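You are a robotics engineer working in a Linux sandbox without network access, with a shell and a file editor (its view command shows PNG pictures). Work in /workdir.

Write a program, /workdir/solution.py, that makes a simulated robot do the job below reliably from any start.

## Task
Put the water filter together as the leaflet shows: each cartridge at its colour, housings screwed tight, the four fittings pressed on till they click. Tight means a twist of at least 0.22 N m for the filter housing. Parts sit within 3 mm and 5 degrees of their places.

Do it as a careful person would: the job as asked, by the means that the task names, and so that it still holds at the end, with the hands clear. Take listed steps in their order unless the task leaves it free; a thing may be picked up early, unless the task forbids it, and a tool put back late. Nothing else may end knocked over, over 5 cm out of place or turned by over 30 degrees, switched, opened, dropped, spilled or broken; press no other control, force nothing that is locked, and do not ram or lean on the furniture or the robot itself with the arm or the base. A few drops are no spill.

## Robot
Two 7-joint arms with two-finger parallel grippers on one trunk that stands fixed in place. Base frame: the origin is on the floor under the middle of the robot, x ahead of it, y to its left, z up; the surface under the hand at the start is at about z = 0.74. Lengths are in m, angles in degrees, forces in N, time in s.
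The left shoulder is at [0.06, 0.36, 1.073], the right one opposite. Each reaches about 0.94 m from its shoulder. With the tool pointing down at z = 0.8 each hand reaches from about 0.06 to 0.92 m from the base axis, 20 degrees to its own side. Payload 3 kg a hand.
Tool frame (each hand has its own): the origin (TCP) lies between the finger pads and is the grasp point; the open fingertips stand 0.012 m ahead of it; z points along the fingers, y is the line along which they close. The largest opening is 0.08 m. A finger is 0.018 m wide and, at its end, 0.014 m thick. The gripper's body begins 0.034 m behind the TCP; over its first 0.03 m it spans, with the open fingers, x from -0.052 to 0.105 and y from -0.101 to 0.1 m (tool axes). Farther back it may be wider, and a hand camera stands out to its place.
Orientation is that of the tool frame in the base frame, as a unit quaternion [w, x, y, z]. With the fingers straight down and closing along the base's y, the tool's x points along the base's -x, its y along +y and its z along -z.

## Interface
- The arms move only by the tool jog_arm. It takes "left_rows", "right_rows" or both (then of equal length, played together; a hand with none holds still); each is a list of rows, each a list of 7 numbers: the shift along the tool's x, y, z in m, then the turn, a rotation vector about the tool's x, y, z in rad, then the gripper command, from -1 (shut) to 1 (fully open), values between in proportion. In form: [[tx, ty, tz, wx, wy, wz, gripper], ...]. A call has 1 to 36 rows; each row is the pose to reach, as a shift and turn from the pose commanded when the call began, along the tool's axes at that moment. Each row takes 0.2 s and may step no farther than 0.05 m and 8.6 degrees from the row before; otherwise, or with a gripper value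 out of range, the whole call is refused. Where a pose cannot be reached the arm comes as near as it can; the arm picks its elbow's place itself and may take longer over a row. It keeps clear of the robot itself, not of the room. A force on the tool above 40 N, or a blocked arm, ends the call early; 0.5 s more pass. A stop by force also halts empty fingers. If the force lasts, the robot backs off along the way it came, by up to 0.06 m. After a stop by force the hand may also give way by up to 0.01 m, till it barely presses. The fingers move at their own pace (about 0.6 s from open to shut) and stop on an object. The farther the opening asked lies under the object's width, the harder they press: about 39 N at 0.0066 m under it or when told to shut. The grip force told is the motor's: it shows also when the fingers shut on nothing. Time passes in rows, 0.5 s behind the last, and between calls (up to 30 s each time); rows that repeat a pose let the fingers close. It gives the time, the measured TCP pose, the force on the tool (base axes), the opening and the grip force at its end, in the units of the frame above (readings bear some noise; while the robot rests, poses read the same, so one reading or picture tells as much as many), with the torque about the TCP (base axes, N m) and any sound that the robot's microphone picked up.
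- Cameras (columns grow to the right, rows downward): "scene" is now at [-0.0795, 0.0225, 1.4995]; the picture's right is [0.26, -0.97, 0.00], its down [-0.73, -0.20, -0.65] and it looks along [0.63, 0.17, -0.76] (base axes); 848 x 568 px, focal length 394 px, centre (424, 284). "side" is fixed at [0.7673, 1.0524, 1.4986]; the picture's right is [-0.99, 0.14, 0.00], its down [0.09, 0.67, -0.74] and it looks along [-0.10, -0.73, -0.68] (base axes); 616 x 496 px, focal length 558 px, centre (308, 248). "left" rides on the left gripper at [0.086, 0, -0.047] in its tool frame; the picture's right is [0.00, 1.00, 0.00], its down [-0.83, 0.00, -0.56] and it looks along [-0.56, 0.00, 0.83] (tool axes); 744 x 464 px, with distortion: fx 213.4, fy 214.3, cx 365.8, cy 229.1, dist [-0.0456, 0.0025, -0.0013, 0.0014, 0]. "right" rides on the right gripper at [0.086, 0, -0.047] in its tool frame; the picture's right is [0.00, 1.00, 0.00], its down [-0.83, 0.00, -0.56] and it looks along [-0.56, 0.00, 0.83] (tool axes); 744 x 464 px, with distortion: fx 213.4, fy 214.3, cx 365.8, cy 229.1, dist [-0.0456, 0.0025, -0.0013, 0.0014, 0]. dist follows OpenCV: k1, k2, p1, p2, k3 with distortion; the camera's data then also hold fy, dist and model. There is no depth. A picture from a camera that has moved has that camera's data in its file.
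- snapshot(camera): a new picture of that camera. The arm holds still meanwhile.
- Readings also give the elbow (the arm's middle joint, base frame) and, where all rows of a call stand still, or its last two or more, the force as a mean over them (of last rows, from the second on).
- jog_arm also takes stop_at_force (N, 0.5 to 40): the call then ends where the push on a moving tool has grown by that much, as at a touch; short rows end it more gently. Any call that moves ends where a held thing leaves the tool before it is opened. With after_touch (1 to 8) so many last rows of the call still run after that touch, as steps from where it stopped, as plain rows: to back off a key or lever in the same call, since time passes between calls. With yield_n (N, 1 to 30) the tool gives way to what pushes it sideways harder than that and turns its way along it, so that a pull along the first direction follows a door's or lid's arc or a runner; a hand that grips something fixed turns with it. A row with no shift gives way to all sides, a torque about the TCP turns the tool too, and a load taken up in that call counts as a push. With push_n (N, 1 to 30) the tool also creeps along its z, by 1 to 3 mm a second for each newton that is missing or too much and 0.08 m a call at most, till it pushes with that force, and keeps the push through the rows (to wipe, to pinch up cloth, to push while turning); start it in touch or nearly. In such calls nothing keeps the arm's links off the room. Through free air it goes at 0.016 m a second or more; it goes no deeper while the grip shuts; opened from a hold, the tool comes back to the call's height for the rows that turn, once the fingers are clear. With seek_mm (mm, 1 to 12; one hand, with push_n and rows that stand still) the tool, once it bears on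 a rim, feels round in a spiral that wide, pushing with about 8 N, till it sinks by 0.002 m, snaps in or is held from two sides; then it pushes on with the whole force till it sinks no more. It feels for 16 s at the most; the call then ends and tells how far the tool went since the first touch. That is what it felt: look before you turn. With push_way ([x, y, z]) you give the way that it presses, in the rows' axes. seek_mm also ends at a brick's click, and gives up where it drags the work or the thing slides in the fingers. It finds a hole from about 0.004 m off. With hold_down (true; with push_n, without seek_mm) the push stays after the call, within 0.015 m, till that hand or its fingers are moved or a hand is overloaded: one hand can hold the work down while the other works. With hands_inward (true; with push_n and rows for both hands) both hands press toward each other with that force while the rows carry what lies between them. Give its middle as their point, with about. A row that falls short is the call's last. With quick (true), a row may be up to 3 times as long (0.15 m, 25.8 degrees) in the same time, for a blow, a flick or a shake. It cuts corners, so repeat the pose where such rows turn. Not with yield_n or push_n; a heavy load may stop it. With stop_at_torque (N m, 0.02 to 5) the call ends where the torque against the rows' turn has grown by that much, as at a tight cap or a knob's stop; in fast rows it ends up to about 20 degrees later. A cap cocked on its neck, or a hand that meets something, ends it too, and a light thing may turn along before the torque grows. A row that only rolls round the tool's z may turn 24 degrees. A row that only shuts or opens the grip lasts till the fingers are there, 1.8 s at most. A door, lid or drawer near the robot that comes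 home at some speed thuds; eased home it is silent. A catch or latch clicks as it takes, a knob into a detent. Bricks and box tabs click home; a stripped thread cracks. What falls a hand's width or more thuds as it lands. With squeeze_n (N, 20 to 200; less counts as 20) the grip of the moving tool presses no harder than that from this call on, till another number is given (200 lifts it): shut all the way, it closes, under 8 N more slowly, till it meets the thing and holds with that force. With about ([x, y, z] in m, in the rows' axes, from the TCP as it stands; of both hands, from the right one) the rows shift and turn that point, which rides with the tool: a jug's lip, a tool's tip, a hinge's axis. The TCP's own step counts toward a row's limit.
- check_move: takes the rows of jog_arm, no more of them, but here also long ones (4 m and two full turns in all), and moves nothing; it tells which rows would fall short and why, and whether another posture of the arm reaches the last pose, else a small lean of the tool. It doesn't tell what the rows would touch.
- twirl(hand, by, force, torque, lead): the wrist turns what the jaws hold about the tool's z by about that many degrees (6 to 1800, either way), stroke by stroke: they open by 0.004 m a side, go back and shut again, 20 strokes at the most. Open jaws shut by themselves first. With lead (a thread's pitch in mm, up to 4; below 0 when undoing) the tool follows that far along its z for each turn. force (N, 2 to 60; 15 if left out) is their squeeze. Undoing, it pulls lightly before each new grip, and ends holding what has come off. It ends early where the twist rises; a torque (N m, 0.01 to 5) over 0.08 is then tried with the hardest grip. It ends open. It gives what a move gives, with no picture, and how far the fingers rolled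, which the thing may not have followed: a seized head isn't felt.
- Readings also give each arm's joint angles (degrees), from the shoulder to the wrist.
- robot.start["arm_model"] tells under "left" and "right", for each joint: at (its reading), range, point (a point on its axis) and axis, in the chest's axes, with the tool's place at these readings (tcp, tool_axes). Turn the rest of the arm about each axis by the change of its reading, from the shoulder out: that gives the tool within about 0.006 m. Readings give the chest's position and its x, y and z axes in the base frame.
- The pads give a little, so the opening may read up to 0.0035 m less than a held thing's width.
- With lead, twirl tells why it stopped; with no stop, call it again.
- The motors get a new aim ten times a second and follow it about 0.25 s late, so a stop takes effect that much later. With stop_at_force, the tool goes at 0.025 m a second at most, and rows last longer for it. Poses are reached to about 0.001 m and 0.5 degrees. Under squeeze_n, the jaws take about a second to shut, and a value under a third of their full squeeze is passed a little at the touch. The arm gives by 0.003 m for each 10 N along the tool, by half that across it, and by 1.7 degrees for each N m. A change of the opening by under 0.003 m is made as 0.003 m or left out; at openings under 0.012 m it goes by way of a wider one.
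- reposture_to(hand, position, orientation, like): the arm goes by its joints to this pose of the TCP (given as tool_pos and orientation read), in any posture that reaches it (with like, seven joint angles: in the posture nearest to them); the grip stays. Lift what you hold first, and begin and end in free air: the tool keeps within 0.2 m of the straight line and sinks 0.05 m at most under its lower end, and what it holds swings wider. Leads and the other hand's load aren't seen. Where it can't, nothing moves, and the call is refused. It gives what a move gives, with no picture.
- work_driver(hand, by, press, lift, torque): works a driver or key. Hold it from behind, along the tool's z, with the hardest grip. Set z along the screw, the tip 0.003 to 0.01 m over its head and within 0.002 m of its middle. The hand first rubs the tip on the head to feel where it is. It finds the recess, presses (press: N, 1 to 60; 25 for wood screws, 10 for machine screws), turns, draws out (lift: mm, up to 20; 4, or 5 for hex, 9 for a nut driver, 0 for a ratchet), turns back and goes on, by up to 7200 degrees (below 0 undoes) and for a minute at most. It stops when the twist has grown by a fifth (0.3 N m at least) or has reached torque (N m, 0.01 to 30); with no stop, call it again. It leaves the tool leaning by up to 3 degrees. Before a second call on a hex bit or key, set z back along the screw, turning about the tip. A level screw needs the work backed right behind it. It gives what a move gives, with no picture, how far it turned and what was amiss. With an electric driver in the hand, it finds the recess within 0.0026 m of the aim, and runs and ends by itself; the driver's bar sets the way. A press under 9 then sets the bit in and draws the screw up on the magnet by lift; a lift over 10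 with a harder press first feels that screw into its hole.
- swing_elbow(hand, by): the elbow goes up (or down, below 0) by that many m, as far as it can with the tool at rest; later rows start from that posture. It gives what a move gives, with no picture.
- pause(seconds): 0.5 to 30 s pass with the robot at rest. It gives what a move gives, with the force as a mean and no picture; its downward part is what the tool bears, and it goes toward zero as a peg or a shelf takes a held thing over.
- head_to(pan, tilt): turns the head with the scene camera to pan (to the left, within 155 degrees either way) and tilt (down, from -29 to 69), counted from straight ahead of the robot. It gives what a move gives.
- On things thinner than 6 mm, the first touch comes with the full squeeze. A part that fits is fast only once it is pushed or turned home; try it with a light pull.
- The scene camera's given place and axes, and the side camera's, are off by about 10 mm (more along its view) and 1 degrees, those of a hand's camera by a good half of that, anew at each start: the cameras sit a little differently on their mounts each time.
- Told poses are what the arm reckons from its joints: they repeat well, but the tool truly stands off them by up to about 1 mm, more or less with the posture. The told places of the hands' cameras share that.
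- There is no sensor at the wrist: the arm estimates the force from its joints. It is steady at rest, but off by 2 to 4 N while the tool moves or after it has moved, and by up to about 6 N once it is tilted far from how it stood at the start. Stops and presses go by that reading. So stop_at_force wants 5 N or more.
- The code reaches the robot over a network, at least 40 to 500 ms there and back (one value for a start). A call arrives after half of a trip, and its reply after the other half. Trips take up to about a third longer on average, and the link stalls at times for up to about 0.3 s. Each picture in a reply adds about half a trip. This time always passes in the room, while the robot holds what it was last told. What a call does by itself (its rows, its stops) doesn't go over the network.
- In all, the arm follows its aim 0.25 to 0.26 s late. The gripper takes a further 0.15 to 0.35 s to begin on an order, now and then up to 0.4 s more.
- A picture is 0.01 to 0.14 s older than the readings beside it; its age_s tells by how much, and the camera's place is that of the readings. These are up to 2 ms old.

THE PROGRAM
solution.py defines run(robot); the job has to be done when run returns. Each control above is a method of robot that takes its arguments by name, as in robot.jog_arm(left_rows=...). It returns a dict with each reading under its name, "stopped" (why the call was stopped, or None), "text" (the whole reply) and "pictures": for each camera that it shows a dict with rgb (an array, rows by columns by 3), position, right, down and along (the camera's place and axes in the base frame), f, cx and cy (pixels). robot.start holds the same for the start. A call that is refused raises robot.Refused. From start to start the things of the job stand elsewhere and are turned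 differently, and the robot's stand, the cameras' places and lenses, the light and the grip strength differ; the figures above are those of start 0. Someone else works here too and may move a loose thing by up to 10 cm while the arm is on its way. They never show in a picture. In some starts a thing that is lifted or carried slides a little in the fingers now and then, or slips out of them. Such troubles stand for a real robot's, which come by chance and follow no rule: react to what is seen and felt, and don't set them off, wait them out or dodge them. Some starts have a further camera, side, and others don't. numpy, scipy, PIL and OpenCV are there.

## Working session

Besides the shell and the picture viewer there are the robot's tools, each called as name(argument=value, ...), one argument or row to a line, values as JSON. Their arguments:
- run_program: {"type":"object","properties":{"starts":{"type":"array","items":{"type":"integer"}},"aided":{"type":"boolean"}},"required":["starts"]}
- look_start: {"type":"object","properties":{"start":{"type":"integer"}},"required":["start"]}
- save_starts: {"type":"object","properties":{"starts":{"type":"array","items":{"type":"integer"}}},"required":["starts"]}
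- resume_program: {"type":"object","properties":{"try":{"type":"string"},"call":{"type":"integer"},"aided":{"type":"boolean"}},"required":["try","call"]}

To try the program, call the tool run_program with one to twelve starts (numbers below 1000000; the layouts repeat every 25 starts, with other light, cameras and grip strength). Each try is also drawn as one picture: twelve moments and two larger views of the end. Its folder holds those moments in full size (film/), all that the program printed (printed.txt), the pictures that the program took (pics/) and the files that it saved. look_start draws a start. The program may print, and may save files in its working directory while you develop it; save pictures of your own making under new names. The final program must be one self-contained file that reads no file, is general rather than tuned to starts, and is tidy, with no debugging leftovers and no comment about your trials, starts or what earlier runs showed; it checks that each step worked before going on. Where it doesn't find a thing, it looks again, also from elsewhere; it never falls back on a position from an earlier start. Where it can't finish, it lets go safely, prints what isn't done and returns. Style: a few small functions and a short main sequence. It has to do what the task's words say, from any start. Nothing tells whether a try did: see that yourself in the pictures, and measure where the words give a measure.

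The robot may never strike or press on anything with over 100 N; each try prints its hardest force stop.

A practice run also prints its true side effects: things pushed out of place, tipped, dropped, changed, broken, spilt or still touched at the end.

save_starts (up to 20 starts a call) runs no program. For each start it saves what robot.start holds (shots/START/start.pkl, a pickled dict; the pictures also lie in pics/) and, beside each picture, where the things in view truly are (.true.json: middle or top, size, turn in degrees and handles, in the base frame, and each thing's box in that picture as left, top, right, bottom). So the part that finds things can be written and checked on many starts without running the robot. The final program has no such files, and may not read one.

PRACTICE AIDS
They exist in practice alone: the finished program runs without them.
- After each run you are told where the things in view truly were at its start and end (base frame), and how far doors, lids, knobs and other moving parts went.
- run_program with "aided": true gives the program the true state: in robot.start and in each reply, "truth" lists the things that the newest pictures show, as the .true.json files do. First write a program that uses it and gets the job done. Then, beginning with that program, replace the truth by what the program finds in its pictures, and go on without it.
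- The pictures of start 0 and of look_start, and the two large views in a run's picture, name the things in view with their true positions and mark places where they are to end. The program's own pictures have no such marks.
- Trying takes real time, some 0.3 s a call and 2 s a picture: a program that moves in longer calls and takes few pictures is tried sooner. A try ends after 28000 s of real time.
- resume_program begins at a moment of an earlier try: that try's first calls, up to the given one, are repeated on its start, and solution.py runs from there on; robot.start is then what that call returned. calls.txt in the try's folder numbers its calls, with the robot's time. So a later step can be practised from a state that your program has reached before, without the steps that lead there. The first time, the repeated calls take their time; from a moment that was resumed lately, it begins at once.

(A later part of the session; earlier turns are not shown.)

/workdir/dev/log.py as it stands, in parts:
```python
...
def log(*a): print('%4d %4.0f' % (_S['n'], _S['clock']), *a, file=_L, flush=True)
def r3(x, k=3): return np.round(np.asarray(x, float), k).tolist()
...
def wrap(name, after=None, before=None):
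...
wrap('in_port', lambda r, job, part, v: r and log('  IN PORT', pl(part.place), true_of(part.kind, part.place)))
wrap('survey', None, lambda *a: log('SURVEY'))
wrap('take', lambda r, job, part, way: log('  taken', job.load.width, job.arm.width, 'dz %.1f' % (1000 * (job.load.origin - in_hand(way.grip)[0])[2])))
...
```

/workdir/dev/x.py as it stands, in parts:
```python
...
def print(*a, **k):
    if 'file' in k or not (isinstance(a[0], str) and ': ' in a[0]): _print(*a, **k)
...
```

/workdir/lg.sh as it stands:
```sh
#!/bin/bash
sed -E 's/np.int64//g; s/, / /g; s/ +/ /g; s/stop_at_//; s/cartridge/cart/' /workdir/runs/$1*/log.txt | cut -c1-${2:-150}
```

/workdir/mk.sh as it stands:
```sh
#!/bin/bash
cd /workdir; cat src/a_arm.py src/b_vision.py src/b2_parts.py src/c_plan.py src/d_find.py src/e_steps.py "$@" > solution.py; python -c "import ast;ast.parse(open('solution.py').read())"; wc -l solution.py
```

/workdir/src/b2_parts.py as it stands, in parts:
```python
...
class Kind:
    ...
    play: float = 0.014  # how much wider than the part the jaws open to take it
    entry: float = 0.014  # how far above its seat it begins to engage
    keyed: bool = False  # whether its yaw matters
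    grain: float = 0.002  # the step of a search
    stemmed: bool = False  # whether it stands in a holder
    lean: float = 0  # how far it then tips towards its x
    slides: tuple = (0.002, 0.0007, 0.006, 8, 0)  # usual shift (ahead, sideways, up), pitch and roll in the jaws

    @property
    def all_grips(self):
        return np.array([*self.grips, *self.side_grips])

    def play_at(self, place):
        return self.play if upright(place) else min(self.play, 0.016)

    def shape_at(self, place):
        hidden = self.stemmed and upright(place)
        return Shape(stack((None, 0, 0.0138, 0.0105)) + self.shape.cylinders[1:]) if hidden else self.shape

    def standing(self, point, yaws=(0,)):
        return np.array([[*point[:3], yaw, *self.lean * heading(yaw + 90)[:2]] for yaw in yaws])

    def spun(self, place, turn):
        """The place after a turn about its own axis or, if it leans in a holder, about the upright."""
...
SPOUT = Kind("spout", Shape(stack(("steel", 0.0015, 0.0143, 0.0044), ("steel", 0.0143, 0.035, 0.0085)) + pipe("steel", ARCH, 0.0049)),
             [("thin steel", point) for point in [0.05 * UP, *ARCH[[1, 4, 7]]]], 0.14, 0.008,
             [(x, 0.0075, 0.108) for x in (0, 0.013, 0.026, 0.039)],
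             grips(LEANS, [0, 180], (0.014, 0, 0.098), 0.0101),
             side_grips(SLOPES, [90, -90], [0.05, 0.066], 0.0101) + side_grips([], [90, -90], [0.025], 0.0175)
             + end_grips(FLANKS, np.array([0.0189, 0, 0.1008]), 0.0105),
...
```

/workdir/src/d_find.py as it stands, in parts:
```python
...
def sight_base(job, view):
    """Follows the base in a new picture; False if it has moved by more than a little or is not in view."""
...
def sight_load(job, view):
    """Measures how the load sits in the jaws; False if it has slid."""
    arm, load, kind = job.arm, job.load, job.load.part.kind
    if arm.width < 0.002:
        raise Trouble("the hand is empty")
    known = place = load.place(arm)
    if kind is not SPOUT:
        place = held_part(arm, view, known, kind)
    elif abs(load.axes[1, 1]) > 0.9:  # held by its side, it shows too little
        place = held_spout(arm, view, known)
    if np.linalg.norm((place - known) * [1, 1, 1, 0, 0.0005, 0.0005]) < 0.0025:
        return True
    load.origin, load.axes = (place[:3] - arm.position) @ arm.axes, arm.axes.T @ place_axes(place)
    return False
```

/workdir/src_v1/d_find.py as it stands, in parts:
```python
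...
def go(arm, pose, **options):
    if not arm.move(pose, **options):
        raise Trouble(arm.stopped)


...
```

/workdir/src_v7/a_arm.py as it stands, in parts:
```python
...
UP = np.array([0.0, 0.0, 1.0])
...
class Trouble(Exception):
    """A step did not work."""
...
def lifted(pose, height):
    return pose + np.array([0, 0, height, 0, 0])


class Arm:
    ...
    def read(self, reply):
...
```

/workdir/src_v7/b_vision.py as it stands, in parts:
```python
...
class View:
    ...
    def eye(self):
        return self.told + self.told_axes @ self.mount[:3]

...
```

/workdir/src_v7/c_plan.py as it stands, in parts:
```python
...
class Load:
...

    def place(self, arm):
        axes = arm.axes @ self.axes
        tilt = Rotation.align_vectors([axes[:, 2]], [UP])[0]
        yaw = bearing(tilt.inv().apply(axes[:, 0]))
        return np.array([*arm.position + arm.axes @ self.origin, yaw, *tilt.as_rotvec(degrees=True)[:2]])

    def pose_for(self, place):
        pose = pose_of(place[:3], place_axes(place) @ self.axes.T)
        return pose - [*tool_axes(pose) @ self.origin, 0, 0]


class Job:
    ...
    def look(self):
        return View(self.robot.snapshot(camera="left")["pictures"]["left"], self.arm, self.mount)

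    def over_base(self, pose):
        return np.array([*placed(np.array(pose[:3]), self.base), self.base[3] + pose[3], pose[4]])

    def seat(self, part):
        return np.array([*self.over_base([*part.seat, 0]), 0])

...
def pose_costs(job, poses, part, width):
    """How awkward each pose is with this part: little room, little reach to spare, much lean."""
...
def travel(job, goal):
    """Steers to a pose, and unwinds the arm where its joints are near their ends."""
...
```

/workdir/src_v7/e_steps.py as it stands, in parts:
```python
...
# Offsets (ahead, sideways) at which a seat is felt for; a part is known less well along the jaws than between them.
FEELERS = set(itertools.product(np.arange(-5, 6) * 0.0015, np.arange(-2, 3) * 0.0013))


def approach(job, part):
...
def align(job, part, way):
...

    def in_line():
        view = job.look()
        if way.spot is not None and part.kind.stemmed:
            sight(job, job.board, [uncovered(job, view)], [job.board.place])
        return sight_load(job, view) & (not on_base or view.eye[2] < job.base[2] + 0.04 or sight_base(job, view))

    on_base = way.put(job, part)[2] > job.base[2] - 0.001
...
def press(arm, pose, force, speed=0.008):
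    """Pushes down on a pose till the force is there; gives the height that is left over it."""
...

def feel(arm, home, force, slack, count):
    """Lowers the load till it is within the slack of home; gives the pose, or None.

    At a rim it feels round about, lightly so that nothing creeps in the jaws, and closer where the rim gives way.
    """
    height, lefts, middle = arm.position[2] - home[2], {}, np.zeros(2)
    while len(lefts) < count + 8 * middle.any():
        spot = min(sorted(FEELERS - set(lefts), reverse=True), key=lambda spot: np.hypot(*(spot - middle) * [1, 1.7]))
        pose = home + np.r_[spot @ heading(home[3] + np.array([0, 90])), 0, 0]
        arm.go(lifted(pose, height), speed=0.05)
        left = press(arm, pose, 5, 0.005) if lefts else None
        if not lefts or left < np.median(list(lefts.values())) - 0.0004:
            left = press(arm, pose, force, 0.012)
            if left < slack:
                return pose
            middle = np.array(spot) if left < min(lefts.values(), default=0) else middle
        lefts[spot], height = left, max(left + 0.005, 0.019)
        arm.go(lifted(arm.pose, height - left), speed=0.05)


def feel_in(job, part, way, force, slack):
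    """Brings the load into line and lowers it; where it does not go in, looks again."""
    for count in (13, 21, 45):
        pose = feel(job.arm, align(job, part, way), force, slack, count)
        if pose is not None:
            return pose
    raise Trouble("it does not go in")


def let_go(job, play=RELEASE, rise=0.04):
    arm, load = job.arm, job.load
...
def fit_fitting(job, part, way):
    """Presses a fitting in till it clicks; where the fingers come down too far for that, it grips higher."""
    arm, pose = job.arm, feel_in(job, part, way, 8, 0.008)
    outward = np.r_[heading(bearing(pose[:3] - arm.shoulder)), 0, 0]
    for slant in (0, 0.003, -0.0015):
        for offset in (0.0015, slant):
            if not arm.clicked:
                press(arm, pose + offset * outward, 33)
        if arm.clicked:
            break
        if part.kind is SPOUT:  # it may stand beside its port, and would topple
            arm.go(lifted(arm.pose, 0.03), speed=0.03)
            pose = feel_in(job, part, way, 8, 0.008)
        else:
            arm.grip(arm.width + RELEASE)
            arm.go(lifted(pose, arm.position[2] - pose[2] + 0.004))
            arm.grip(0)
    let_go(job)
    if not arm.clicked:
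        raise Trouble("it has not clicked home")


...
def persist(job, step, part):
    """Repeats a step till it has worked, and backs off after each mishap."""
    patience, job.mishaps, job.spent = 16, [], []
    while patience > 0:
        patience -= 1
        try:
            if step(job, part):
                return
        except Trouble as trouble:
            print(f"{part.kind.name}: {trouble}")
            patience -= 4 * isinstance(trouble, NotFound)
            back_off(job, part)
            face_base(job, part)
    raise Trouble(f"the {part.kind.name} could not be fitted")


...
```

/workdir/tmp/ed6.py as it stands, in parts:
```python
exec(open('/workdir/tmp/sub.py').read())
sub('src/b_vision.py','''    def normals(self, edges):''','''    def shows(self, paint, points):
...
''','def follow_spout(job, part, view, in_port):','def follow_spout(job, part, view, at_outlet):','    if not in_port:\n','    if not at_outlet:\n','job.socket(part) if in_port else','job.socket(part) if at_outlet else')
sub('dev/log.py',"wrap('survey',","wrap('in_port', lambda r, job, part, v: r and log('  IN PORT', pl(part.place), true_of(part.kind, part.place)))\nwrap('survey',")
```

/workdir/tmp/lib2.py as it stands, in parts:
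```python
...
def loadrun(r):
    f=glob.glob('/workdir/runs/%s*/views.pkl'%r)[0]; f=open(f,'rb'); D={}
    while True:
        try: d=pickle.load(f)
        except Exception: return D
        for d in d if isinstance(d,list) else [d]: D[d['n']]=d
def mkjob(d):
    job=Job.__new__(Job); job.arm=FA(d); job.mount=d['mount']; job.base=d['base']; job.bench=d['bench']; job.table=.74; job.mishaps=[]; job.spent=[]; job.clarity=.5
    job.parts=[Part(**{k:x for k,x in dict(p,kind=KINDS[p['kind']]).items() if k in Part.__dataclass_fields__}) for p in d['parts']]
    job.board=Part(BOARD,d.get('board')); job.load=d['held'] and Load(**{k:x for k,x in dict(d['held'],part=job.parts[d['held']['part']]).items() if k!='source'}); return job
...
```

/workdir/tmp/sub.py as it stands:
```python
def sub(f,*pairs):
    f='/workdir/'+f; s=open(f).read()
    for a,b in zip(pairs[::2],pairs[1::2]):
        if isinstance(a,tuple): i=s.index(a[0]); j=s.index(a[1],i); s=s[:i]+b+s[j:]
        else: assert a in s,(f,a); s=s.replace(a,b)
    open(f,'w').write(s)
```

```bash
cd /workdir; python - <<'E'
exec(open('tmp/sub.py').read())
sub('src/c_plan.py','''    def place(self, arm):
        axes = arm.axes @ self.axes
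''','''    @property
    def hangs(self):
        """Whether it is the spout, held by its top."""
        return self.part.kind is SPOUT and abs(self.axes[1, 1]) > 0.9

    def place(self, arm):
        axes = arm.axes @ self.axes
''')
sub('src/d_find.py','''    elif abs(load.axes[1, 1]) > 0.9:  # held by its side, it shows too little
''','''    elif load.hangs:  # held by its side, it shows too little
''')
sub('src/e_steps.py','''    def in_line():
        view = job.look()
''','''    def in_line():
        view, before = job.look(), copy.copy(job.load)
''','''        return sight_load(job, view) & (not on_base or view.eye[2] < job.base[2] + 0.04 or sight_base(job, view))
''','''        steady = sight_load(job, view) & (not on_base or view.eye[2] < job.base[2] + 0.04 or sight_base(job, view))
        if before.hangs and abs(job.load.origin[0] - before.origin[0]) > 0.003:
            job.load = before
            sound(job)
        return steady
''','''def feel(arm, home, force, slack, count):
''','''def sound(job):
    """Touches the top of the base with the spout's stem: a picture hardly tells how far it has sunk in the jaws."""
    arm, load = job.arm, job.load
    poses = np.array([load.pose_for(np.r_[job.over_base([*pad, 90, 0]), 0]) for pad in PADS])
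    costs = pose_costs(job, poses, load.part, arm.width)
    if np.isfinite(costs.min()):
        pose = poses[costs.argmin()]
        travel(job, lifted(pose, 0.025))
        sunk = press(arm, lifted(pose, -0.004), 6, 0.006) - 0.004
        load.origin = load.origin - sunk * UP @ arm.axes
        arm.go(lifted(arm.pose, 0.025), speed=0.03)
    sight_load(job, job.look())


def feel(arm, home, force, slack, count):
''','''        if pose is not None:
            return pose
    raise Trouble("it does not go in")
''','''        if pose is not None:
            return pose
        if job.load.hangs:
            sound(job)
    raise Trouble("it does not go in")
''','''            arm.go(lifted(arm.pose, 0.03), speed=0.03)
            pose = feel_in(job, part, way, 8, 0.008)
''','''            arm.go(lifted(arm.pose, 0.03), speed=0.03)
            sound(job)
            pose = feel_in(job, part, way, 8, 0.008)
''','''np.arange(-2, 3) * 0.0013))
''','''np.arange(-2, 3) * 0.0013))
PADS = [(-0.134, y, -0.0014) for y in (-0.018, 0, 0.018)]  # where the spout's stem meets the bare top of the base
''','patience -= 4 * isinstance(trouble, NotFound)','patience -= 7 * isinstance(trouble, NotFound)')
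sub('dev/log.py',"wrap('survey', None,","wrap('sound', lambda r, job: log('  SOUNDED', r3(job.load.origin * 1000, 1)), lambda job: log('  sound', r3(job.load.origin * 1000, 1)))\nwrap('survey', None,")
E
cat > tmp/t29.py <<'E'
exec(open('/workdir/tmp/lib2.py').read())
for r,n in (('054_start110',614),('054_start111',590),('054_start112',539),('054_start113',592),('052_start100',644),('052_start102',590),('052_start106',617),('052_start101',525)):
    d=loadrun(r)[n]; job=mkjob(d); load=job.load
    poses = np.array([load.pose_for(np.r_[job.over_base([*pad, 90, 0]), 0]) for pad in PADS])
    print(r,load.hangs,pose_costs(job, poses, load.part, job.arm.width),poses[2], pose_costs(job, load.pose_for(job.seat(load.part))[None], load.part, job.arm.width))
E
python tmp/t29.py; ./mk.sh dev/log.py; python tmp/chk.py
```

```text
054_start110 True [   inf    inf 0.8482] [  0.5289   0.2244   0.8708 -43.7741   0.    ] [0.5662]
054_start111 True [   inf    inf 0.9839] [  0.532    0.2157   0.8704 -41.1812   0.    ] [0.6748]
054_start112 True [   inf    inf 0.9709] [  0.5194   0.2281   0.8721 -42.9182  -1.3336] [0.439]
054_start113 True [   inf    inf 1.3384] [  0.5406   0.2308   0.869  -48.828    0.    ] [0.9544]
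052_start100 True [   inf    inf 0.8119] [  0.5214   0.2284   0.8727 -50.6563  14.6283] [1.9546]
052_start102 True [    inf 10.8489  0.7368] [   0.5252    0.4483    0.8736 -111.3371   -1.2932] [0.5237]
052_start106 True [6.2496 8.7625 2.0449] [  0.549    0.2162   0.8874 -46.8468  -8.5828] [0.4399]
052_start101 True [   inf    inf 0.6895] [  0.5211   0.2089   0.8728 -41.0306  -2.0272] [0.4175]
1816 solution.py
undefined set()
```

run_program(
  starts=[114,115,116,117,118,119,120,121,122,123,124,135],
)

```text
start 114: the program ran to its end; ended at 1112 s after 585 calls; force stops 4, the hardest at 71 N; side effects: none; picture: runs/055_start114/film.png
truly, at the start (base frame, m): filter base middle [0.683, 0.292, 0.765], turned -137.0 degrees; housing seal middle [0.608, 0.384, 0.758], turned -152.0 degrees; sediment cartridge middle [0.82, 0.483, 0.785], turned -128.0 degrees; housing seal middle [0.537, 0.346, 0.758], turned -152.0 degrees; carbon cartridge middle [0.927, 0.619, 0.785], turned -145.0 degrees; housing seal middle [0.467, 0.308, 0.758], turned -152.0 degrees; mineral cartridge middle [0.951, 0.495, 0.785], turned -137.0 degrees; filter housing middle [0.49, 0.023, 0.794], turned -136.0 degrees; filter housing middle [0.386, 0.175, 0.794], turned -117.0 degrees; filter housing middle [0.375, 0.062, 0.794], turned -123.0 degrees; spout middle [0.825, 0.671, 0.801], turned -136.0 degrees; tap knob middle [0.719, 0.544, 0.758], turned -136.0 degrees; inlet elbow middle [0.791, 0.62, 0.766], turned -136.0 degrees; drain stopper middle [0.755, 0.578, 0.762], turned -136.0 degrees; feeder leaflet middle [0.651, -0.015, 0.873], turned 45.0 degrees; seal board middle [0.537, 0.346, 0.749], turned -152.0 degrees
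truly, at the end (base frame, m): filter base middle [0.657, 0.297, 0.765], turned -136.0 degrees; housing seal middle [0.661, 0.299, 0.776], turned -161.0 degrees; sediment cartridge middle [0.724, 0.361, 0.819], turned -137.0 degrees; housing seal middle [0.724, 0.361, 0.776], turned 177.0 degrees; carbon cartridge middle [0.66, 0.3, 0.819], turned 105.0 degrees; housing seal middle [0.597, 0.238, 0.776], turned 176.0 degrees; mineral cartridge middle [0.597, 0.239, 0.819], turned 154.0 degrees; filter housing middle [0.66, 0.299, 0.832], turned 101.0 degrees; filter housing middle [0.596, 0.238, 0.832], turned 67.0 degrees; filter housing middle [0.723, 0.361, 0.832], turned 71.0 degrees; spout middle [0.547, 0.183, 0.828], turned -136.0 degrees; tap knob middle [0.526, 0.204, 0.784], turned -116.0 degrees; inlet elbow middle [0.785, 0.397, 0.792], turned -136.0 degrees; drain stopper middle [0.757, 0.426, 0.788], turned 115.0 degrees; seal board middle [0.54, 0.347, 0.749], turned -152.0 degrees; fittings board middle [0.776, 0.599, 0.751], turned -136.0 degrees
fitted 13

start 115: the program ran to its end; ended at 1112 s after 652 calls; force stops 6, the hardest at 53 N; side effects: none; picture: runs/055_start115/film.png
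truly, at the start (base frame, m): filter base middle [0.683, 0.261, 0.765], turned -136.0 degrees; housing seal middle [0.626, 0.396, 0.758], turned -126.0 degrees; sediment cartridge middle [0.79, 0.485, 0.785], turned -164.0 degrees; housing seal middle [0.578, 0.332, 0.758], turned -126.0 degrees; carbon cartridge middle [0.917, 0.519, 0.785], turned -108.0 degrees; housing seal middle [0.531, 0.267, 0.758], turned -126.0 degrees; mineral cartridge middle [0.845, 0.558, 0.785], turned -124.0 degrees; filter housing middle [0.507, 0.057, 0.794], turned -137.0 degrees; filter housing middle [0.424, 0.231, 0.794], turned -154.0 degrees; filter housing middle [0.363, 0.068, 0.794], turned -163.0 degrees; spout middle [0.789, 0.635, 0.801], turned -140.0 degrees; tap knob middle [0.675, 0.514, 0.758], turned -140.0 degrees; inlet elbow middle [0.752, 0.586, 0.766], turned -140.0 degrees; drain stopper middle [0.713, 0.546, 0.762], turned -140.0 degrees; feeder leaflet middle [0.651, -0.015, 0.873], turned 45.0 degrees; seal board middle [0.579, 0.332, 0.749], turned -126.0 degrees
truly, at the end (base frame, m): filter base middle [0.661, 0.264, 0.765], turned -135.0 degrees; housing seal middle [0.665, 0.267, 0.776], turned -134.0 degrees; sediment cartridge middle [0.728, 0.329, 0.819], turned 138.0 degrees; housing seal middle [0.602, 0.205, 0.776], turned -115.0 degrees; carbon cartridge middle [0.665, 0.267, 0.819], turned 143.0 degrees; housing seal middle [0.727, 0.329, 0.776], turned -162.0 degrees; mineral cartridge middle [0.602, 0.205, 0.819], turned -162.0 degrees; filter housing middle [0.664, 0.267, 0.832], turned 9.0 degrees; filter housing middle [0.601, 0.205, 0.832], turned 21.0 degrees; filter housing middle [0.726, 0.329, 0.832], turned 34.0 degrees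; spout middle [0.552, 0.149, 0.828], turned -135.0 degrees; tap knob middle [0.532, 0.17, 0.784], turned 142.0 degrees; inlet elbow middle [0.788, 0.366, 0.792], turned -135.0 degrees; drain stopper middle [0.759, 0.395, 0.788], turned 45.0 degrees; seal board middle [0.581, 0.333, 0.749], turned -125.0 degrees; fittings board middle [0.737, 0.565, 0.751], turned -140.0 degrees
stopper: stopped in row 9 (left hand): the held thing left the tool; the commanded pose is now the measured one
fitted 13

start 116: the program ran to its end; ended at 975 s after 534 calls; force stops 3, the hardest at 49 N; side effects: none; picture: runs/055_start116/film.png
truly, at the start (base frame, m): filter base middle [0.677, 0.278, 0.765], turned -135.0 degrees; housing seal middle [0.635, 0.422, 0.758], turned -127.0 degrees; sediment cartridge middle [0.851, 0.435, 0.785], turned -157.0 degrees; housing seal middle [0.586, 0.358, 0.758], turned -127.0 degrees; carbon cartridge middle [0.947, 0.557, 0.785], turned -117.0 degrees; housing seal middle [0.538, 0.294, 0.758], turned -127.0 degrees; mineral cartridge middle [0.877, 0.527, 0.785], turned -111.0 degrees; filter housing middle [0.494, 0.094, 0.794], turned -114.0 degrees; filter housing middle [0.422, 0.221, 0.794], turned -147.0 degrees; filter housing middle [0.365, 0.14, 0.794], turned -123.0 degrees; spout middle [0.813, 0.688, 0.801], turned -121.0 degrees; tap knob middle [0.744, 0.537, 0.758], turned -121.0 degrees; inlet elbow middle [0.793, 0.63, 0.766], turned -121.0 degrees; drain stopper middle [0.77, 0.58, 0.762], turned -121.0 degrees; feeder leaflet middle [0.651, -0.015, 0.873], turned 45.0 degrees; seal board middle [0.587, 0.358, 0.749], turned -127.0 degrees
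truly, at the end (base frame, m): filter base middle [0.65, 0.282, 0.765], turned -135.0 degrees; housing seal middle [0.654, 0.285, 0.776], turned -131.0 degrees; sediment cartridge middle [0.716, 0.348, 0.819], turned -146.0 degrees; housing seal middle [0.716, 0.348, 0.776], turned -73.0 degrees; carbon cartridge middle [0.654, 0.285, 0.819], turned 144.0 degrees; housing seal middle [0.592, 0.222, 0.776], turned -172.0 degrees; mineral cartridge middle [0.592, 0.223, 0.819], turned 180.0 degrees; filter housing middle [0.653, 0.285, 0.832], turned 43.0 degrees; filter housing middle [0.591, 0.222, 0.832], turned 47.0 degrees; filter housing middle [0.715, 0.348, 0.832], turned 81.0 degrees; spout middle [0.543, 0.166, 0.828], turned -134.0 degrees; tap knob middle [0.522, 0.187, 0.784], turned 160.0 degrees; inlet elbow middle [0.776, 0.386, 0.792], turned -136.0 degrees; drain stopper middle [0.747, 0.415, 0.788], turned 129.0 degrees; seal board middle [0.588, 0.357, 0.749], turned -128.0 degrees; water filter leaflet middle [0.961, 0.298, 0.873], turned -135.0 degrees
fitted 13

start 117: the program ran to its end; ended at 943 s after 535 calls; force stops 2, the hardest at 51 N; side effects: none; picture: runs/055_start117/film.png
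truly, at the start (base frame, m): filter base middle [0.654, 0.274, 0.765], turned -139.0 degrees; housing seal middle [0.573, 0.38, 0.758], turned -141.0 degrees; sediment cartridge middle [0.904, 0.45, 0.785], turned -134.0 degrees; housing seal middle [0.511, 0.33, 0.758], turned -141.0 degrees; carbon cartridge middle [0.899, 0.595, 0.785], turned -171.0 degrees; housing seal middle [0.449, 0.279, 0.758], turned -141.0 degrees; mineral cartridge middle [0.947, 0.518, 0.785], turned -110.0 degrees; filter housing middle [0.489, 0.087, 0.794], turned -150.0 degrees; filter housing middle [0.389, 0.212, 0.794], turned -145.0 degrees; filter housing middle [0.37, 0.094, 0.794], turned -139.0 degrees; spout middle [0.762, 0.646, 0.801], turned -130.0 degrees; tap knob middle [0.671, 0.507, 0.758], turned -130.0 degrees; inlet elbow middle [0.734, 0.591, 0.766], turned -130.0 degrees; drain stopper middle [0.703, 0.546, 0.762], turned -130.0 degrees; feeder leaflet middle [0.651, -0.015, 0.873], turned 45.0 degrees; seal board middle [0.511, 0.33, 0.749], turned -141.0 degrees
truly, at the end (base frame, m): filter base middle [0.627, 0.278, 0.765], turned -138.0 degrees; housing seal middle [0.631, 0.281, 0.776], turned -148.0 degrees; sediment cartridge middle [0.697, 0.34, 0.819], turned -164.0 degrees; housing seal middle [0.565, 0.222, 0.776], turned -180.0 degrees; carbon cartridge middle [0.631, 0.281, 0.819], turned 149.0 degrees; housing seal middle [0.697, 0.339, 0.776], turned 154.0 degrees; mineral cartridge middle [0.564, 0.223, 0.819], turned 140.0 degrees; filter housing middle [0.63, 0.281, 0.832], turned -14.0 degrees; filter housing middle [0.564, 0.222, 0.832], turned 38.0 degrees; filter housing middle [0.696, 0.339, 0.832], turned 38.0 degrees; spout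 middle [0.512, 0.17, 0.828], turned -138.0 degrees; tap knob middle [0.493, 0.191, 0.784], turned 148.0 degrees; inlet elbow middle [0.759, 0.373, 0.792], turned -139.0 degrees; drain stopper middle [0.732, 0.404, 0.788], turned 50.0 degrees; seal board middle [0.511, 0.33, 0.749], turned -141.0 degrees; fittings board middle [0.721, 0.569, 0.751], turned -130.0 degrees
fitted 13

start 118: the program ran to its end; ended at 925 s after 552 calls; force stops 3, the hardest at 51 N; side effects: none; picture: runs/055_start118/film.png
truly, at the start (base frame, m): filter base middle [0.658, 0.267, 0.765], turned -139.0 degrees; housing seal middle [0.635, 0.415, 0.758], turned -133.0 degrees; sediment cartridge middle [0.805, 0.457, 0.785], turned -154.0 degrees; housing seal middle [0.582, 0.356, 0.758], turned -133.0 degrees; carbon cartridge middle [0.893, 0.573, 0.785], turned -143.0 degrees; housing seal middle [0.528, 0.297, 0.758], turned -133.0 degrees; mineral cartridge middle [0.935, 0.48, 0.785], turned -136.0 degrees; filter housing middle [0.498, 0.079, 0.794], turned -134.0 degrees; filter housing middle [0.393, 0.151, 0.794], turned -102.0 degrees; filter housing middle [0.398, -0.001, 0.794], turned -139.0 degrees; spout middle [0.808, 0.675, 0.801], turned -124.0 degrees; tap knob middle [0.732, 0.527, 0.758], turned -124.0 degrees; inlet elbow middle [0.786, 0.617, 0.766], turned -124.0 degrees; drain stopper middle [0.76, 0.568, 0.762], turned -124.0 degrees; feeder leaflet middle [0.651, -0.015, 0.873], turned 45.0 degrees
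truly, at the end (base frame, m): filter base middle [0.629, 0.273, 0.765], turned -139.0 degrees; housing seal middle [0.633, 0.275, 0.776], turned -140.0 degrees; sediment cartridge middle [0.7, 0.334, 0.819], turned -163.0 degrees; housing seal middle [0.7, 0.333, 0.776], turned -118.0 degrees; carbon cartridge middle [0.633, 0.275, 0.819], turned -174.0 degrees; housing seal middle [0.567, 0.217, 0.776], turned -120.0 degrees; mineral cartridge middle [0.567, 0.218, 0.819], turned 114.0 degrees; filter housing middle [0.632, 0.276, 0.832], turned -2.0 degrees; filter housing middle [0.699, 0.333, 0.832], turned 75.0 degrees; filter housing middle [0.566, 0.218, 0.832], turned 9.0 degrees; spout middle [0.514, 0.165, 0.828], turned -139.0 degrees; tap knob middle [0.495, 0.187, 0.784], turned 156.0 degrees; inlet elbow middle [0.762, 0.367, 0.792], turned -139.0 degrees; drain stopper middle [0.736, 0.398, 0.788], turned 117.0 degrees; seal board middle [0.581, 0.356, 0.749], turned -133.0 degrees; fittings board middle [0.778, 0.593, 0.751], turned -124.0 degrees
fitted 13

start 119: the program ran to its end; ended at 911 s after 552 calls; force stops 2, the hardest at 48 N; side effects: none; picture: runs/055_start119/film.png
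truly, at the start (base frame, m): filter base middle [0.647, 0.274, 0.765], turned -136.0 degrees; housing seal middle [0.661, 0.434, 0.758], turned -137.0 degrees; sediment cartridge middle [0.857, 0.389, 0.785], turned -146.0 degrees; housing seal middle [0.603, 0.378, 0.758], turned -137.0 degrees; carbon cartridge middle [0.875, 0.529, 0.785], turned -128.0 degrees; housing seal middle [0.545, 0.323, 0.758], turned -137.0 degrees; mineral cartridge middle [0.933, 0.473, 0.785], turned -115.0 degrees; filter housing middle [0.493, 0.076, 0.794], turned -138.0 degrees; filter housing middle [0.394, 0.166, 0.794], turned -98.0 degrees; filter housing middle [0.346, 0.062, 0.794], turned -135.0 degrees; spout middle [0.823, 0.651, 0.801], turned -132.0 degrees; tap knob middle [0.727, 0.515, 0.758], turned -132.0 degrees; inlet elbow middle [0.793, 0.597, 0.766], turned -132.0 degrees; drain stopper middle [0.761, 0.552, 0.762], turned -132.0 degrees; feeder leaflet middle [0.651, -0.015, 0.873], turned 45.0 degrees; seal board middle [0.603, 0.378, 0.749], turned -136.0 degrees
truly, at the end (base frame, m): filter base middle [0.623, 0.28, 0.765], turned -136.0 degrees; housing seal middle [0.626, 0.283, 0.776], turned -144.0 degrees; sediment cartridge middle [0.691, 0.343, 0.82], turned 174.0 degrees; housing seal middle [0.69, 0.344, 0.776], turned -153.0 degrees; carbon cartridge middle [0.626, 0.283, 0.819], turned -138.0 degrees; housing seal middle [0.563, 0.222, 0.776], turned -172.0 degrees; mineral cartridge middle [0.562, 0.223, 0.819], turned 145.0 degrees; filter housing middle [0.625, 0.283, 0.832], turned 97.0 degrees; filter housing middle [0.562, 0.222, 0.832], turned 97.0 degrees; filter housing middle [0.689, 0.344, 0.832], turned 83.0 degrees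; spout middle [0.512, 0.167, 0.828], turned -136.0 degrees; tap knob middle [0.492, 0.188, 0.784], turned 158.0 degrees; inlet elbow middle [0.751, 0.38, 0.792], turned -136.0 degrees; drain stopper middle [0.723, 0.41, 0.788], turned 117.0 degrees; seal board middle [0.604, 0.378, 0.749], turned -136.0 degrees; fittings board middle [0.78, 0.574, 0.751], turned -132.0 degrees
fitted 13

start 120: the program ran to its end; ended at 1046 s after 659 calls; force stops 5, the hardest at 70 N; side effects: none; picture: runs/055_start120/film.png
truly, at the start (base frame, m): filter base middle [0.656, 0.265, 0.765], turned -139.0 degrees; housing seal middle [0.628, 0.412, 0.758], turned -133.0 degrees; sediment cartridge middle [0.816, 0.472, 0.785], turned -133.0 degrees; housing seal middle [0.574, 0.352, 0.758], turned -133.0 degrees; carbon cartridge middle [0.883, 0.453, 0.785], turned -170.0 degrees; housing seal middle [0.52, 0.293, 0.758], turned -133.0 degrees; mineral cartridge middle [0.861, 0.532, 0.785], turned -95.0 degrees; filter housing middle [0.499, 0.085, 0.794], turned -148.0 degrees; filter housing middle [0.399, 0.181, 0.794], turned -145.0 degrees; filter housing middle [0.367, 0.066, 0.794], turned -107.0 degrees; spout middle [0.816, 0.643, 0.801], turned -132.0 degrees; tap knob middle [0.72, 0.507, 0.758], turned -132.0 degrees; inlet elbow middle [0.786, 0.589, 0.766], turned -132.0 degrees; drain stopper middle [0.753, 0.545, 0.762], turned -132.0 degrees; feeder leaflet middle [0.651, -0.015, 0.873], turned 45.0 degrees; feeder flower middle [0.795, -0.11, 0.763], turned 45.0 degrees
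truly, at the end (base frame, m): filter base middle [0.63, 0.267, 0.765], turned -138.0 degrees; housing seal middle [0.634, 0.27, 0.776], turned -139.0 degrees; sediment cartridge middle [0.7, 0.328, 0.819], turned 167.0 degrees; housing seal middle [0.7, 0.328, 0.776], turned -109.0 degrees; carbon cartridge middle [0.634, 0.27, 0.819], turned 111.0 degrees; housing seal middle [0.568, 0.211, 0.776], turned -119.0 degrees; mineral cartridge middle [0.569, 0.211, 0.819], turned -124.0 degrees; filter housing middle [0.699, 0.328, 0.832], turned 16.0 degrees; filter housing middle [0.568, 0.211, 0.832], turned 39.0 degrees; filter housing middle [0.633, 0.27, 0.832], turned 67.0 degrees; spout middle [0.516, 0.158, 0.828], turned -138.0 degrees; tap knob middle [0.496, 0.18, 0.784], turned 145.0 degrees; inlet elbow middle [0.762, 0.363, 0.792], turned -140.0 degrees; drain stopper middle [0.735, 0.393, 0.788], turned 118.0 degrees; seal board middle [0.575, 0.352, 0.749], turned -132.0 degrees; fittings board middle [0.773, 0.567, 0.751], turned -132.0 degrees
fitted 13

start 121: the program ran to its end; ended at 881 s after 534 calls; force stops 3, the hardest at 50 N; side effects: none; picture: runs/055_start121/film.png
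truly, at the start (base frame, m): filter base middle [0.683, 0.268, 0.765], turned -140.0 degrees; housing seal middle [0.58, 0.387, 0.758], turned -141.0 degrees; sediment cartridge middle [0.836, 0.501, 0.785], turned -119.0 degrees; housing seal middle [0.518, 0.337, 0.758], turned -141.0 degrees; carbon cartridge middle [0.894, 0.555, 0.785], turned -140.0 degrees; housing seal middle [0.456, 0.286, 0.758], turned -141.0 degrees; mineral cartridge middle [0.946, 0.518, 0.785], turned -115.0 degrees; filter housing middle [0.512, 0.09, 0.794], turned -167.0 degrees; filter housing middle [0.379, 0.19, 0.794], turned -123.0 degrees; filter housing middle [0.435, 0.047, 0.794], turned -141.0 degrees; spout middle [0.817, 0.615, 0.801], turned -144.0 degrees; tap knob middle [0.695, 0.503, 0.758], turned -144.0 degrees; inlet elbow middle [0.777, 0.569, 0.766], turned -144.0 degrees; drain stopper middle [0.735, 0.533, 0.762], turned -144.0 degrees; feeder leaflet middle [0.651, -0.015, 0.873], turned 45.0 degrees; seal board middle [0.518, 0.337, 0.749], turned -141.0 degrees
truly, at the end (base frame, m): filter base middle [0.657, 0.274, 0.765], turned -138.0 degrees; housing seal middle [0.66, 0.277, 0.776], turned -148.0 degrees; sediment cartridge middle [0.727, 0.335, 0.819], turned 153.0 degrees; housing seal middle [0.595, 0.219, 0.776], turned -180.0 degrees; carbon cartridge middle [0.66, 0.277, 0.819], turned -169.0 degrees; housing seal middle [0.726, 0.336, 0.776], turned -109.0 degrees; mineral cartridge middle [0.595, 0.219, 0.819], turned 136.0 degrees; filter housing middle [0.725, 0.336, 0.832], turned 37.0 degrees; filter housing middle [0.594, 0.219, 0.832], turned 62.0 degrees; filter housing middle [0.66, 0.277, 0.832], turned 6.0 degrees; spout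 middle [0.542, 0.166, 0.828], turned -138.0 degrees; tap knob middle [0.523, 0.187, 0.784], turned 136.0 degrees; inlet elbow middle [0.789, 0.37, 0.792], turned -138.0 degrees; drain stopper middle [0.762, 0.4, 0.788], turned 116.0 degrees; seal board middle [0.52, 0.337, 0.749], turned -141.0 degrees; fittings board middle [0.758, 0.55, 0.751], turned -144.0 degrees
fitted 13

start 122: the simulator could not run this start; take another

start 123: the program ran to its end; ended at 930 s after 556 calls; force stops 5, the hardest at 53 N; side effects: none; picture: runs/055_start123/film.png
truly, at the start (base frame, m): filter base middle [0.697, 0.283, 0.765], turned -138.0 degrees; housing seal middle [0.626, 0.401, 0.758], turned -145.0 degrees; sediment cartridge middle [0.811, 0.513, 0.785], turned -154.0 degrees; housing seal middle [0.561, 0.354, 0.758], turned -145.0 degrees; carbon cartridge middle [0.871, 0.651, 0.785], turned -98.0 degrees; housing seal middle [0.496, 0.307, 0.758], turned -145.0 degrees; mineral cartridge middle [0.891, 0.432, 0.785], turned -128.0 degrees; filter housing middle [0.533, 0.108, 0.794], turned -132.0 degrees; filter housing middle [0.398, 0.175, 0.794], turned -115.0 degrees; filter housing middle [0.413, 0.044, 0.794], turned -97.0 degrees; spout middle [0.77, 0.641, 0.801], turned -136.0 degrees; tap knob middle [0.664, 0.513, 0.758], turned -136.0 degrees; inlet elbow middle [0.736, 0.59, 0.766], turned -136.0 degrees; drain stopper middle [0.7, 0.548, 0.762], turned -136.0 degrees; feeder leaflet middle [0.651, -0.015, 0.873], turned 45.0 degrees; seal board middle [0.561, 0.354, 0.749], turned -144.0 degrees
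truly, at the end (base frame, m): filter base middle [0.671, 0.285, 0.765], turned -138.0 degrees; housing seal middle [0.674, 0.287, 0.776], turned -152.0 degrees; sediment cartridge middle [0.74, 0.347, 0.819], turned -174.0 degrees; housing seal middle [0.739, 0.347, 0.776], turned -153.0 degrees; carbon cartridge middle [0.674, 0.287, 0.819], turned 122.0 degrees; housing seal middle [0.61, 0.228, 0.776], turned 176.0 degrees; mineral cartridge middle [0.609, 0.228, 0.819], turned 172.0 degrees; filter housing middle [0.739, 0.347, 0.832], turned 21.0 degrees; filter housing middle [0.609, 0.228, 0.832], turned 69.0 degrees; filter housing middle [0.674, 0.288, 0.832], turned 66.0 degrees; spout middle [0.557, 0.175, 0.828], turned -138.0 degrees; tap knob middle [0.538, 0.196, 0.784], turned 145.0 degrees; inlet elbow middle [0.801, 0.382, 0.792], turned -137.0 degrees; drain stopper middle [0.774, 0.412, 0.788], turned 14.0 degrees; seal board middle [0.562, 0.355, 0.749], turned -144.0 degrees; fittings board middle [0.722, 0.567, 0.751], turned -136.0 degrees
fitted 13

start 124: the program ran to its end; ended at 1264 s after 635 calls; force stops 4, the hardest at 50 N; side effects: none; picture: runs/055_start124/film.png
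truly, at the start (base frame, m): filter base middle [0.675, 0.261, 0.765], turned -137.0 degrees; housing seal middle [0.581, 0.358, 0.758], turned -146.0 degrees; sediment cartridge middle [0.825, 0.507, 0.785], turned -111.0 degrees; housing seal middle [0.515, 0.313, 0.758], turned -146.0 degrees; carbon cartridge middle [0.87, 0.429, 0.785], turned -112.0 degrees; housing seal middle [0.448, 0.268, 0.758], turned -146.0 degrees; mineral cartridge middle [0.948, 0.468, 0.785], turned -143.0 degrees; filter housing middle [0.497, 0.09, 0.794], turned -107.0 degrees; filter housing middle [0.378, 0.174, 0.794], turned -120.0 degrees; filter housing middle [0.408, -0.005, 0.794], turned -132.0 degrees; spout middle [0.781, 0.65, 0.801], turned -127.0 degrees; tap knob middle [0.696, 0.507, 0.758], turned -127.0 degrees; inlet elbow middle [0.755, 0.594, 0.766], turned -127.0 degrees; drain stopper middle [0.726, 0.547, 0.762], turned -127.0 degrees; feeder leaflet middle [0.651, -0.015, 0.873], turned 45.0 degrees; seal board middle [0.515, 0.313, 0.749], turned -146.0 degrees
truly, at the end (base frame, m): filter base middle [0.648, 0.266, 0.765], turned -137.0 degrees; housing seal middle [0.651, 0.269, 0.776], turned -152.0 degrees; sediment cartridge middle [0.716, 0.329, 0.819], turned -130.0 degrees; housing seal middle [0.587, 0.208, 0.776], turned -175.0 degrees; carbon cartridge middle [0.651, 0.269, 0.819], turned -102.0 degrees; housing seal middle [0.715, 0.329, 0.776], turned -142.0 degrees; mineral cartridge middle [0.588, 0.209, 0.819], turned 116.0 degrees; filter housing middle [0.715, 0.329, 0.832], turned 81.0 degrees; filter housing middle [0.587, 0.208, 0.832], turned 77.0 degrees; filter housing middle [0.651, 0.269, 0.832], turned 2.0 degrees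; spout middle [0.536, 0.154, 0.828], turned -137.0 degrees; tap knob middle [0.516, 0.175, 0.784], turned -120.0 degrees; inlet elbow middle [0.777, 0.365, 0.792], turned -137.0 degrees; drain stopper middle [0.749, 0.395, 0.788], turned 62.0 degrees; seal board middle [0.516, 0.314, 0.749], turned -146.0 degrees; fittings board middle [0.744, 0.571, 0.751], turned -127.0 degrees
seal: stopped in row 11 (left hand): the held thing left the tool; the commanded pose is now the measured one
housing: stopped in row 6 (left hand): the held thing left the tool; the commanded pose is now the measured one
fitted 13

start 135: the program ran to its end; ended at 1126 s after 695 calls; force stops 1, the hardest at 45 N; side effects: none; picture: runs/055_start135/film.png
truly, at the start (base frame, m): filter base middle [0.67, 0.291, 0.765], turned -134.0 degrees; housing seal middle [0.583, 0.391, 0.758], turned -127.0 degrees; sediment cartridge middle [0.794, 0.511, 0.785], turned -133.0 degrees; housing seal middle [0.536, 0.327, 0.758], turned -127.0 degrees; carbon cartridge middle [0.908, 0.528, 0.785], turned -165.0 degrees; housing seal middle [0.488, 0.262, 0.758], turned -127.0 degrees; mineral cartridge middle [0.857, 0.436, 0.785], turned -125.0 degrees; filter housing middle [0.523, 0.063, 0.794], turned -134.0 degrees; filter housing middle [0.388, 0.22, 0.794], turned -101.0 degrees; filter housing middle [0.396, 0.045, 0.794], turned -137.0 degrees; spout middle [0.808, 0.685, 0.801], turned -129.0 degrees; tap knob middle [0.719, 0.544, 0.758], turned -129.0 degrees; inlet elbow middle [0.781, 0.629, 0.766], turned -129.0 degrees; drain stopper middle [0.75, 0.583, 0.762], turned -129.0 degrees; feeder leaflet middle [0.651, -0.015, 0.873], turned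 45.0 degrees; seal board middle [0.536, 0.327, 0.749], turned -126.0 degrees
truly, at the end (base frame, m): filter base middle [0.66, 0.27, 0.765], turned -144.0 degrees; housing seal middle [0.664, 0.272, 0.776], turned -116.0 degrees; sediment cartridge middle [0.735, 0.324, 0.819], turned -152.0 degrees; housing seal middle [0.593, 0.22, 0.776], turned -127.0 degrees; carbon cartridge middle [0.664, 0.273, 0.819], turned 136.0 degrees; housing seal middle [0.736, 0.324, 0.776], turned 150.0 degrees; mineral cartridge middle [0.593, 0.221, 0.819], turned 175.0 degrees; filter housing middle [0.663, 0.272, 0.832], turned 98.0 degrees; filter housing middle [0.592, 0.221, 0.832], turned 81.0 degrees; filter housing middle [0.735, 0.324, 0.832], turned 81.0 degrees; spout middle [0.535, 0.173, 0.828], turned -143.0 degrees; tap knob middle [0.518, 0.197, 0.784], turned 138.0 degrees; inlet elbow middle [0.801, 0.351, 0.792], turned -146.0 degrees; drain stopper middle [0.777, 0.384, 0.788], turned 120.0 degrees; seal board middle [0.537, 0.328, 0.749], turned -126.0 degrees; fittings board middle [0.768, 0.606, 0.751], turned -129.0 degrees
seal: stopped in row 5 (left hand): the held thing left the tool; the commanded pose is now the measured one
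seal: it does not come into line
housing: stopped in row 3 (left hand): the held thing left the tool; the commanded pose is now the measured one
fitted 13
```

```bash
cd /workdir; ls -la --time-style=full-iso runs/055_start*/log.txt | cut -c30-; for s in 114 115 116 117 118 119 120 121 123 124 135; do echo == $s; ./lg.sh 055_start$s | awk '/===== spout/{f=1} f' | grep -i "taken\|load\|felt\|press\|sound" | cut -c1-90 | head -14; done
```

```text
4 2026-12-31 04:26:02.968905965 +0000 runs/055_start114/log.txt
7 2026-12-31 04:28:04.073430784 +0000 runs/055_start115/log.txt
6 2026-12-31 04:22:53.088897956 +0000 runs/055_start116/log.txt
0 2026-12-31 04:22:34.644897178 +0000 runs/055_start117/log.txt
7 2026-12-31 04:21:31.328894507 +0000 runs/055_start118/log.txt
1 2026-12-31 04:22:28.732896929 +0000 runs/055_start119/log.txt
0 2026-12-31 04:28:52.004913094 +0000 runs/055_start120/log.txt
0 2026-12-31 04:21:53.156895428 +0000 runs/055_start121/log.txt
0 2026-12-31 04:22:29.140896946 +0000 runs/055_start123/log.txt
1 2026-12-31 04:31:50.120920607 +0000 runs/055_start124/log.txt
2 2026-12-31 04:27:31.605064471 +0000 runs/055_start135/log.txt
== 114
 561 1062 taken 0.0102 0.0102 dz 0.6
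 566 1073 load SLID ([0.19] '') 0.01 [0.4958 0.2379 0.7626 133 -3 -3]
 566 1073 sound [-5.2 0.0 99.4]
 571 1086 press 6 left 3.1
 573 1088 load ok ([0.21] '') 0.01 
 573 1088 SOUNDED [-5.2 -0.0 98.5]
 577 1093 load ok ([0.24] '') 0.01 
 579 1099 press 8 left 0.8
 580 1102 press 33 left -1.9
== 115
 635 1082 taken 0.0101 0.0101 dz 0.6
 640 1092 load ok ([0.29] '') 0.0101 
 644 1097 load ok ([0.34] '') 0.0101 
 646 1102 press 8 left 1.0
 647 1105 press 33 left -3.6
== 116
 517 941 taken 0.0101 0.0101 dz -0.1
 522 952 load ok ([0.26] '') 0.0101 
 526 958 load ok ([0.27] '') 0.0101 
 528 963 press 8 left 0.8
 529 967 press 33 left -4.6
== 117
 518 912 taken 0.0101 0.0101 dz -0.1
 523 922 load ok ([0.32] '') 0.0101 
 527 928 load ok ([0.42] '') 0.0101 
 529 933 press 8 left 0.4
 530 936 press 33 left -4.1
== 118
 535 895 taken 0.0102 0.0102 dz -0.2
 540 905 load ok ([0.24] '') 0.0102 
 544 910 load ok ([0.27] '') 0.0102 
 546 915 press 8 left 1.3
 547 918 press 33 left -3.9
== 119
 535 881 taken 0.0103 0.0103 dz 0.1
 540 891 load ok ([0.29] '') 0.0103 
 544 896 load ok ([0.34] '') 0.0103 
 546 901 press 8 left 0.4
 547 904 press 33 left -4.5
== 120
 642 1016 taken 0.01 0.01 dz -0.6
 647 1026 load SLID ([0.32] '') 0.01 [0.4653 0.2163 0.7625 131 -2 -2]
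 651 1031 load ok ([0.33] '') 0.01 
 653 1035 press 8 left 1.4
 654 1039 press 33 left -3.8
== 121
 517 851 taken 0.0101 0.0101 dz -0.3
 522 860 load ok ([0.27] '') 0.0101 
 526 865 load ok ([0.29] '') 0.0101 
 528 870 press 8 left 0.7
 529 873 press 33 left -2.3
== 123
 539 899 taken 0.0101 0.0101 dz 0.1
 544 908 load ok ([0.3] '') 0.0101 
 548 913 load ok ([0.36] '') 0.0101 
 550 918 press 8 left 0.4
 551 922 press 33 left -7.1
== 124
 619 1229 taken 0.0101 0.0101 dz -0.4
 624 1240 load ok ([0.2] '') 0.0101 
 627 1245 load ok ([0.34] '') 0.0101 
 629 1251 press 8 left 0.8
 630 1255 press 33 left -6.3
== 135
 679 1097 taken 0.01 0.01 dz 0.5
 684 1107 load ok ([0.31] '') 0.01 
 687 1111 load ok ([0.36] '') 0.01 
 689 1116 press 8 left -1.5
 690 1119 press 33 left -2.8
```

```bash
cd /workdir; for s in 114 115 116 117 118 119 120 121 123 124 135; do echo == $s; grep -h "stroke\|tight" runs/055_start$s/log.txt | awk '{if($3=="stroke") printf "%s%s ", $4, ($7=="False"?"!":""); else printf "T%s | ", $5}'; echo; grep -h "TROUBLE\|SHIFTED\|FIND BASE\|NUDGE\|thud\|NOTHING" runs/055_start$s/log.txt | cut -c1-130; done
```

```text
== 114
116.1 94.6! 2.4! T909 | 115.7 95.1! 1.9! T909 | 116.1 92.9! 3.1! T908 | 
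   2    5 FIND BASE
== 115
116.1 94.6! 3.6! T911 | 116.0 95.9! 3.8! T912 | 116.1 95.2! 3.8! T911 | 
   2    5 FIND BASE
 437  731 TROUBLE <run_path>.Trouble: stopped in row 9 (left hand): the held thing left 
== 116
115.9 93.2! 1.0! T906 | 115.9 101.5! 1.0! T915 | 115.9 97.3! 1.4! T910 | 
   2    5 FIND BASE
== 117
115.7 95.5! 6.5! T915 | 116.0 101.9! 2.0! T916 | 116.1 94.4! 4.2! T910 | 
   2    5 FIND BASE
== 118
115.7 96.5! 5.1! T914 | 115.8 94.7! 4.9! T912 | 115.6 94.2! 0.6! T907 | 
   2    5 FIND BASE
== 119
116.1 93.1! 0.9! T906 | 115.9 102.2! 11.3 1.4! 3.6! T930 | 115.9 94.8! 2.0! T909 | 
   2    5 FIND BASE
== 120
116.1 94.7! 5.9! T913 | 115.7 96.8! 5.8! T915 | 115.9 96.1! 0.6! T909 | 
   2    5 FIND BASE
 549  887   felt NOTHING
 619  983   felt NOTHING
== 121
116.0 95.9! 1.9! T910 | 116.0 95.8! 7.4! T915 | 116.3 95.3! 8.2! T915 | 
   2    5 FIND BASE
== 123
116.2 93.7! 1.6! T908 | 115.8 94.7! 1.9! T909 | 116.1 94.8! 1.1! T908 | 
   2    5 FIND BASE
== 124
116.0 94.9! 5.0! T912 | 115.7 96.0! 9.1! T917 | 115.9 95.0! 0.3! T907 | 
   2    5 FIND BASE
  67  137 TROUBLE <run_path>.Trouble: stopped in row 11 (left hand): the held thing left
 311  607 TROUBLE <run_path>.Trouble: stopped in row 6 (left hand): the held thing left 
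== 135
116.0 16.2! 11.9 67.7! 3.0! T911 | 115.9 95.1! 0.4! T907 | 116.0 96.2! 1.2! T909 | 
   2    4 FIND BASE
  66  110 TROUBLE <run_path>.Trouble: stopped in row 5 (left hand): the held thing left 
 101  164   base SHIFTED [0.6735, 0.2945, 0.774, 46.2882] [-0.01] 
 103  166   base SHIFTED [0.6735, 0.2945, 0.774, 46.2882] [-0.0] 
 105  169   base SHIFTED [0.6735, 0.2945, 0.774, 46.2882] [-0.01] 
 107  171   base SHIFTED [0.6735, 0.2945, 0.774, 46.2882] [-0.0] 
 109  173   base SHIFTED [0.6735, 0.2945, 0.774, 46.2882] [-0.0] 
 109  173 TROUBLE <run_path>.Trouble: it does not come into line
 121  196   base SHIFTED [0.6909, 0.2678, 0.774, 36.1896] [0.5] 
 458  732 TROUBLE <run_path>.Trouble: stopped in row 3 (left hand): the held thing left 
```

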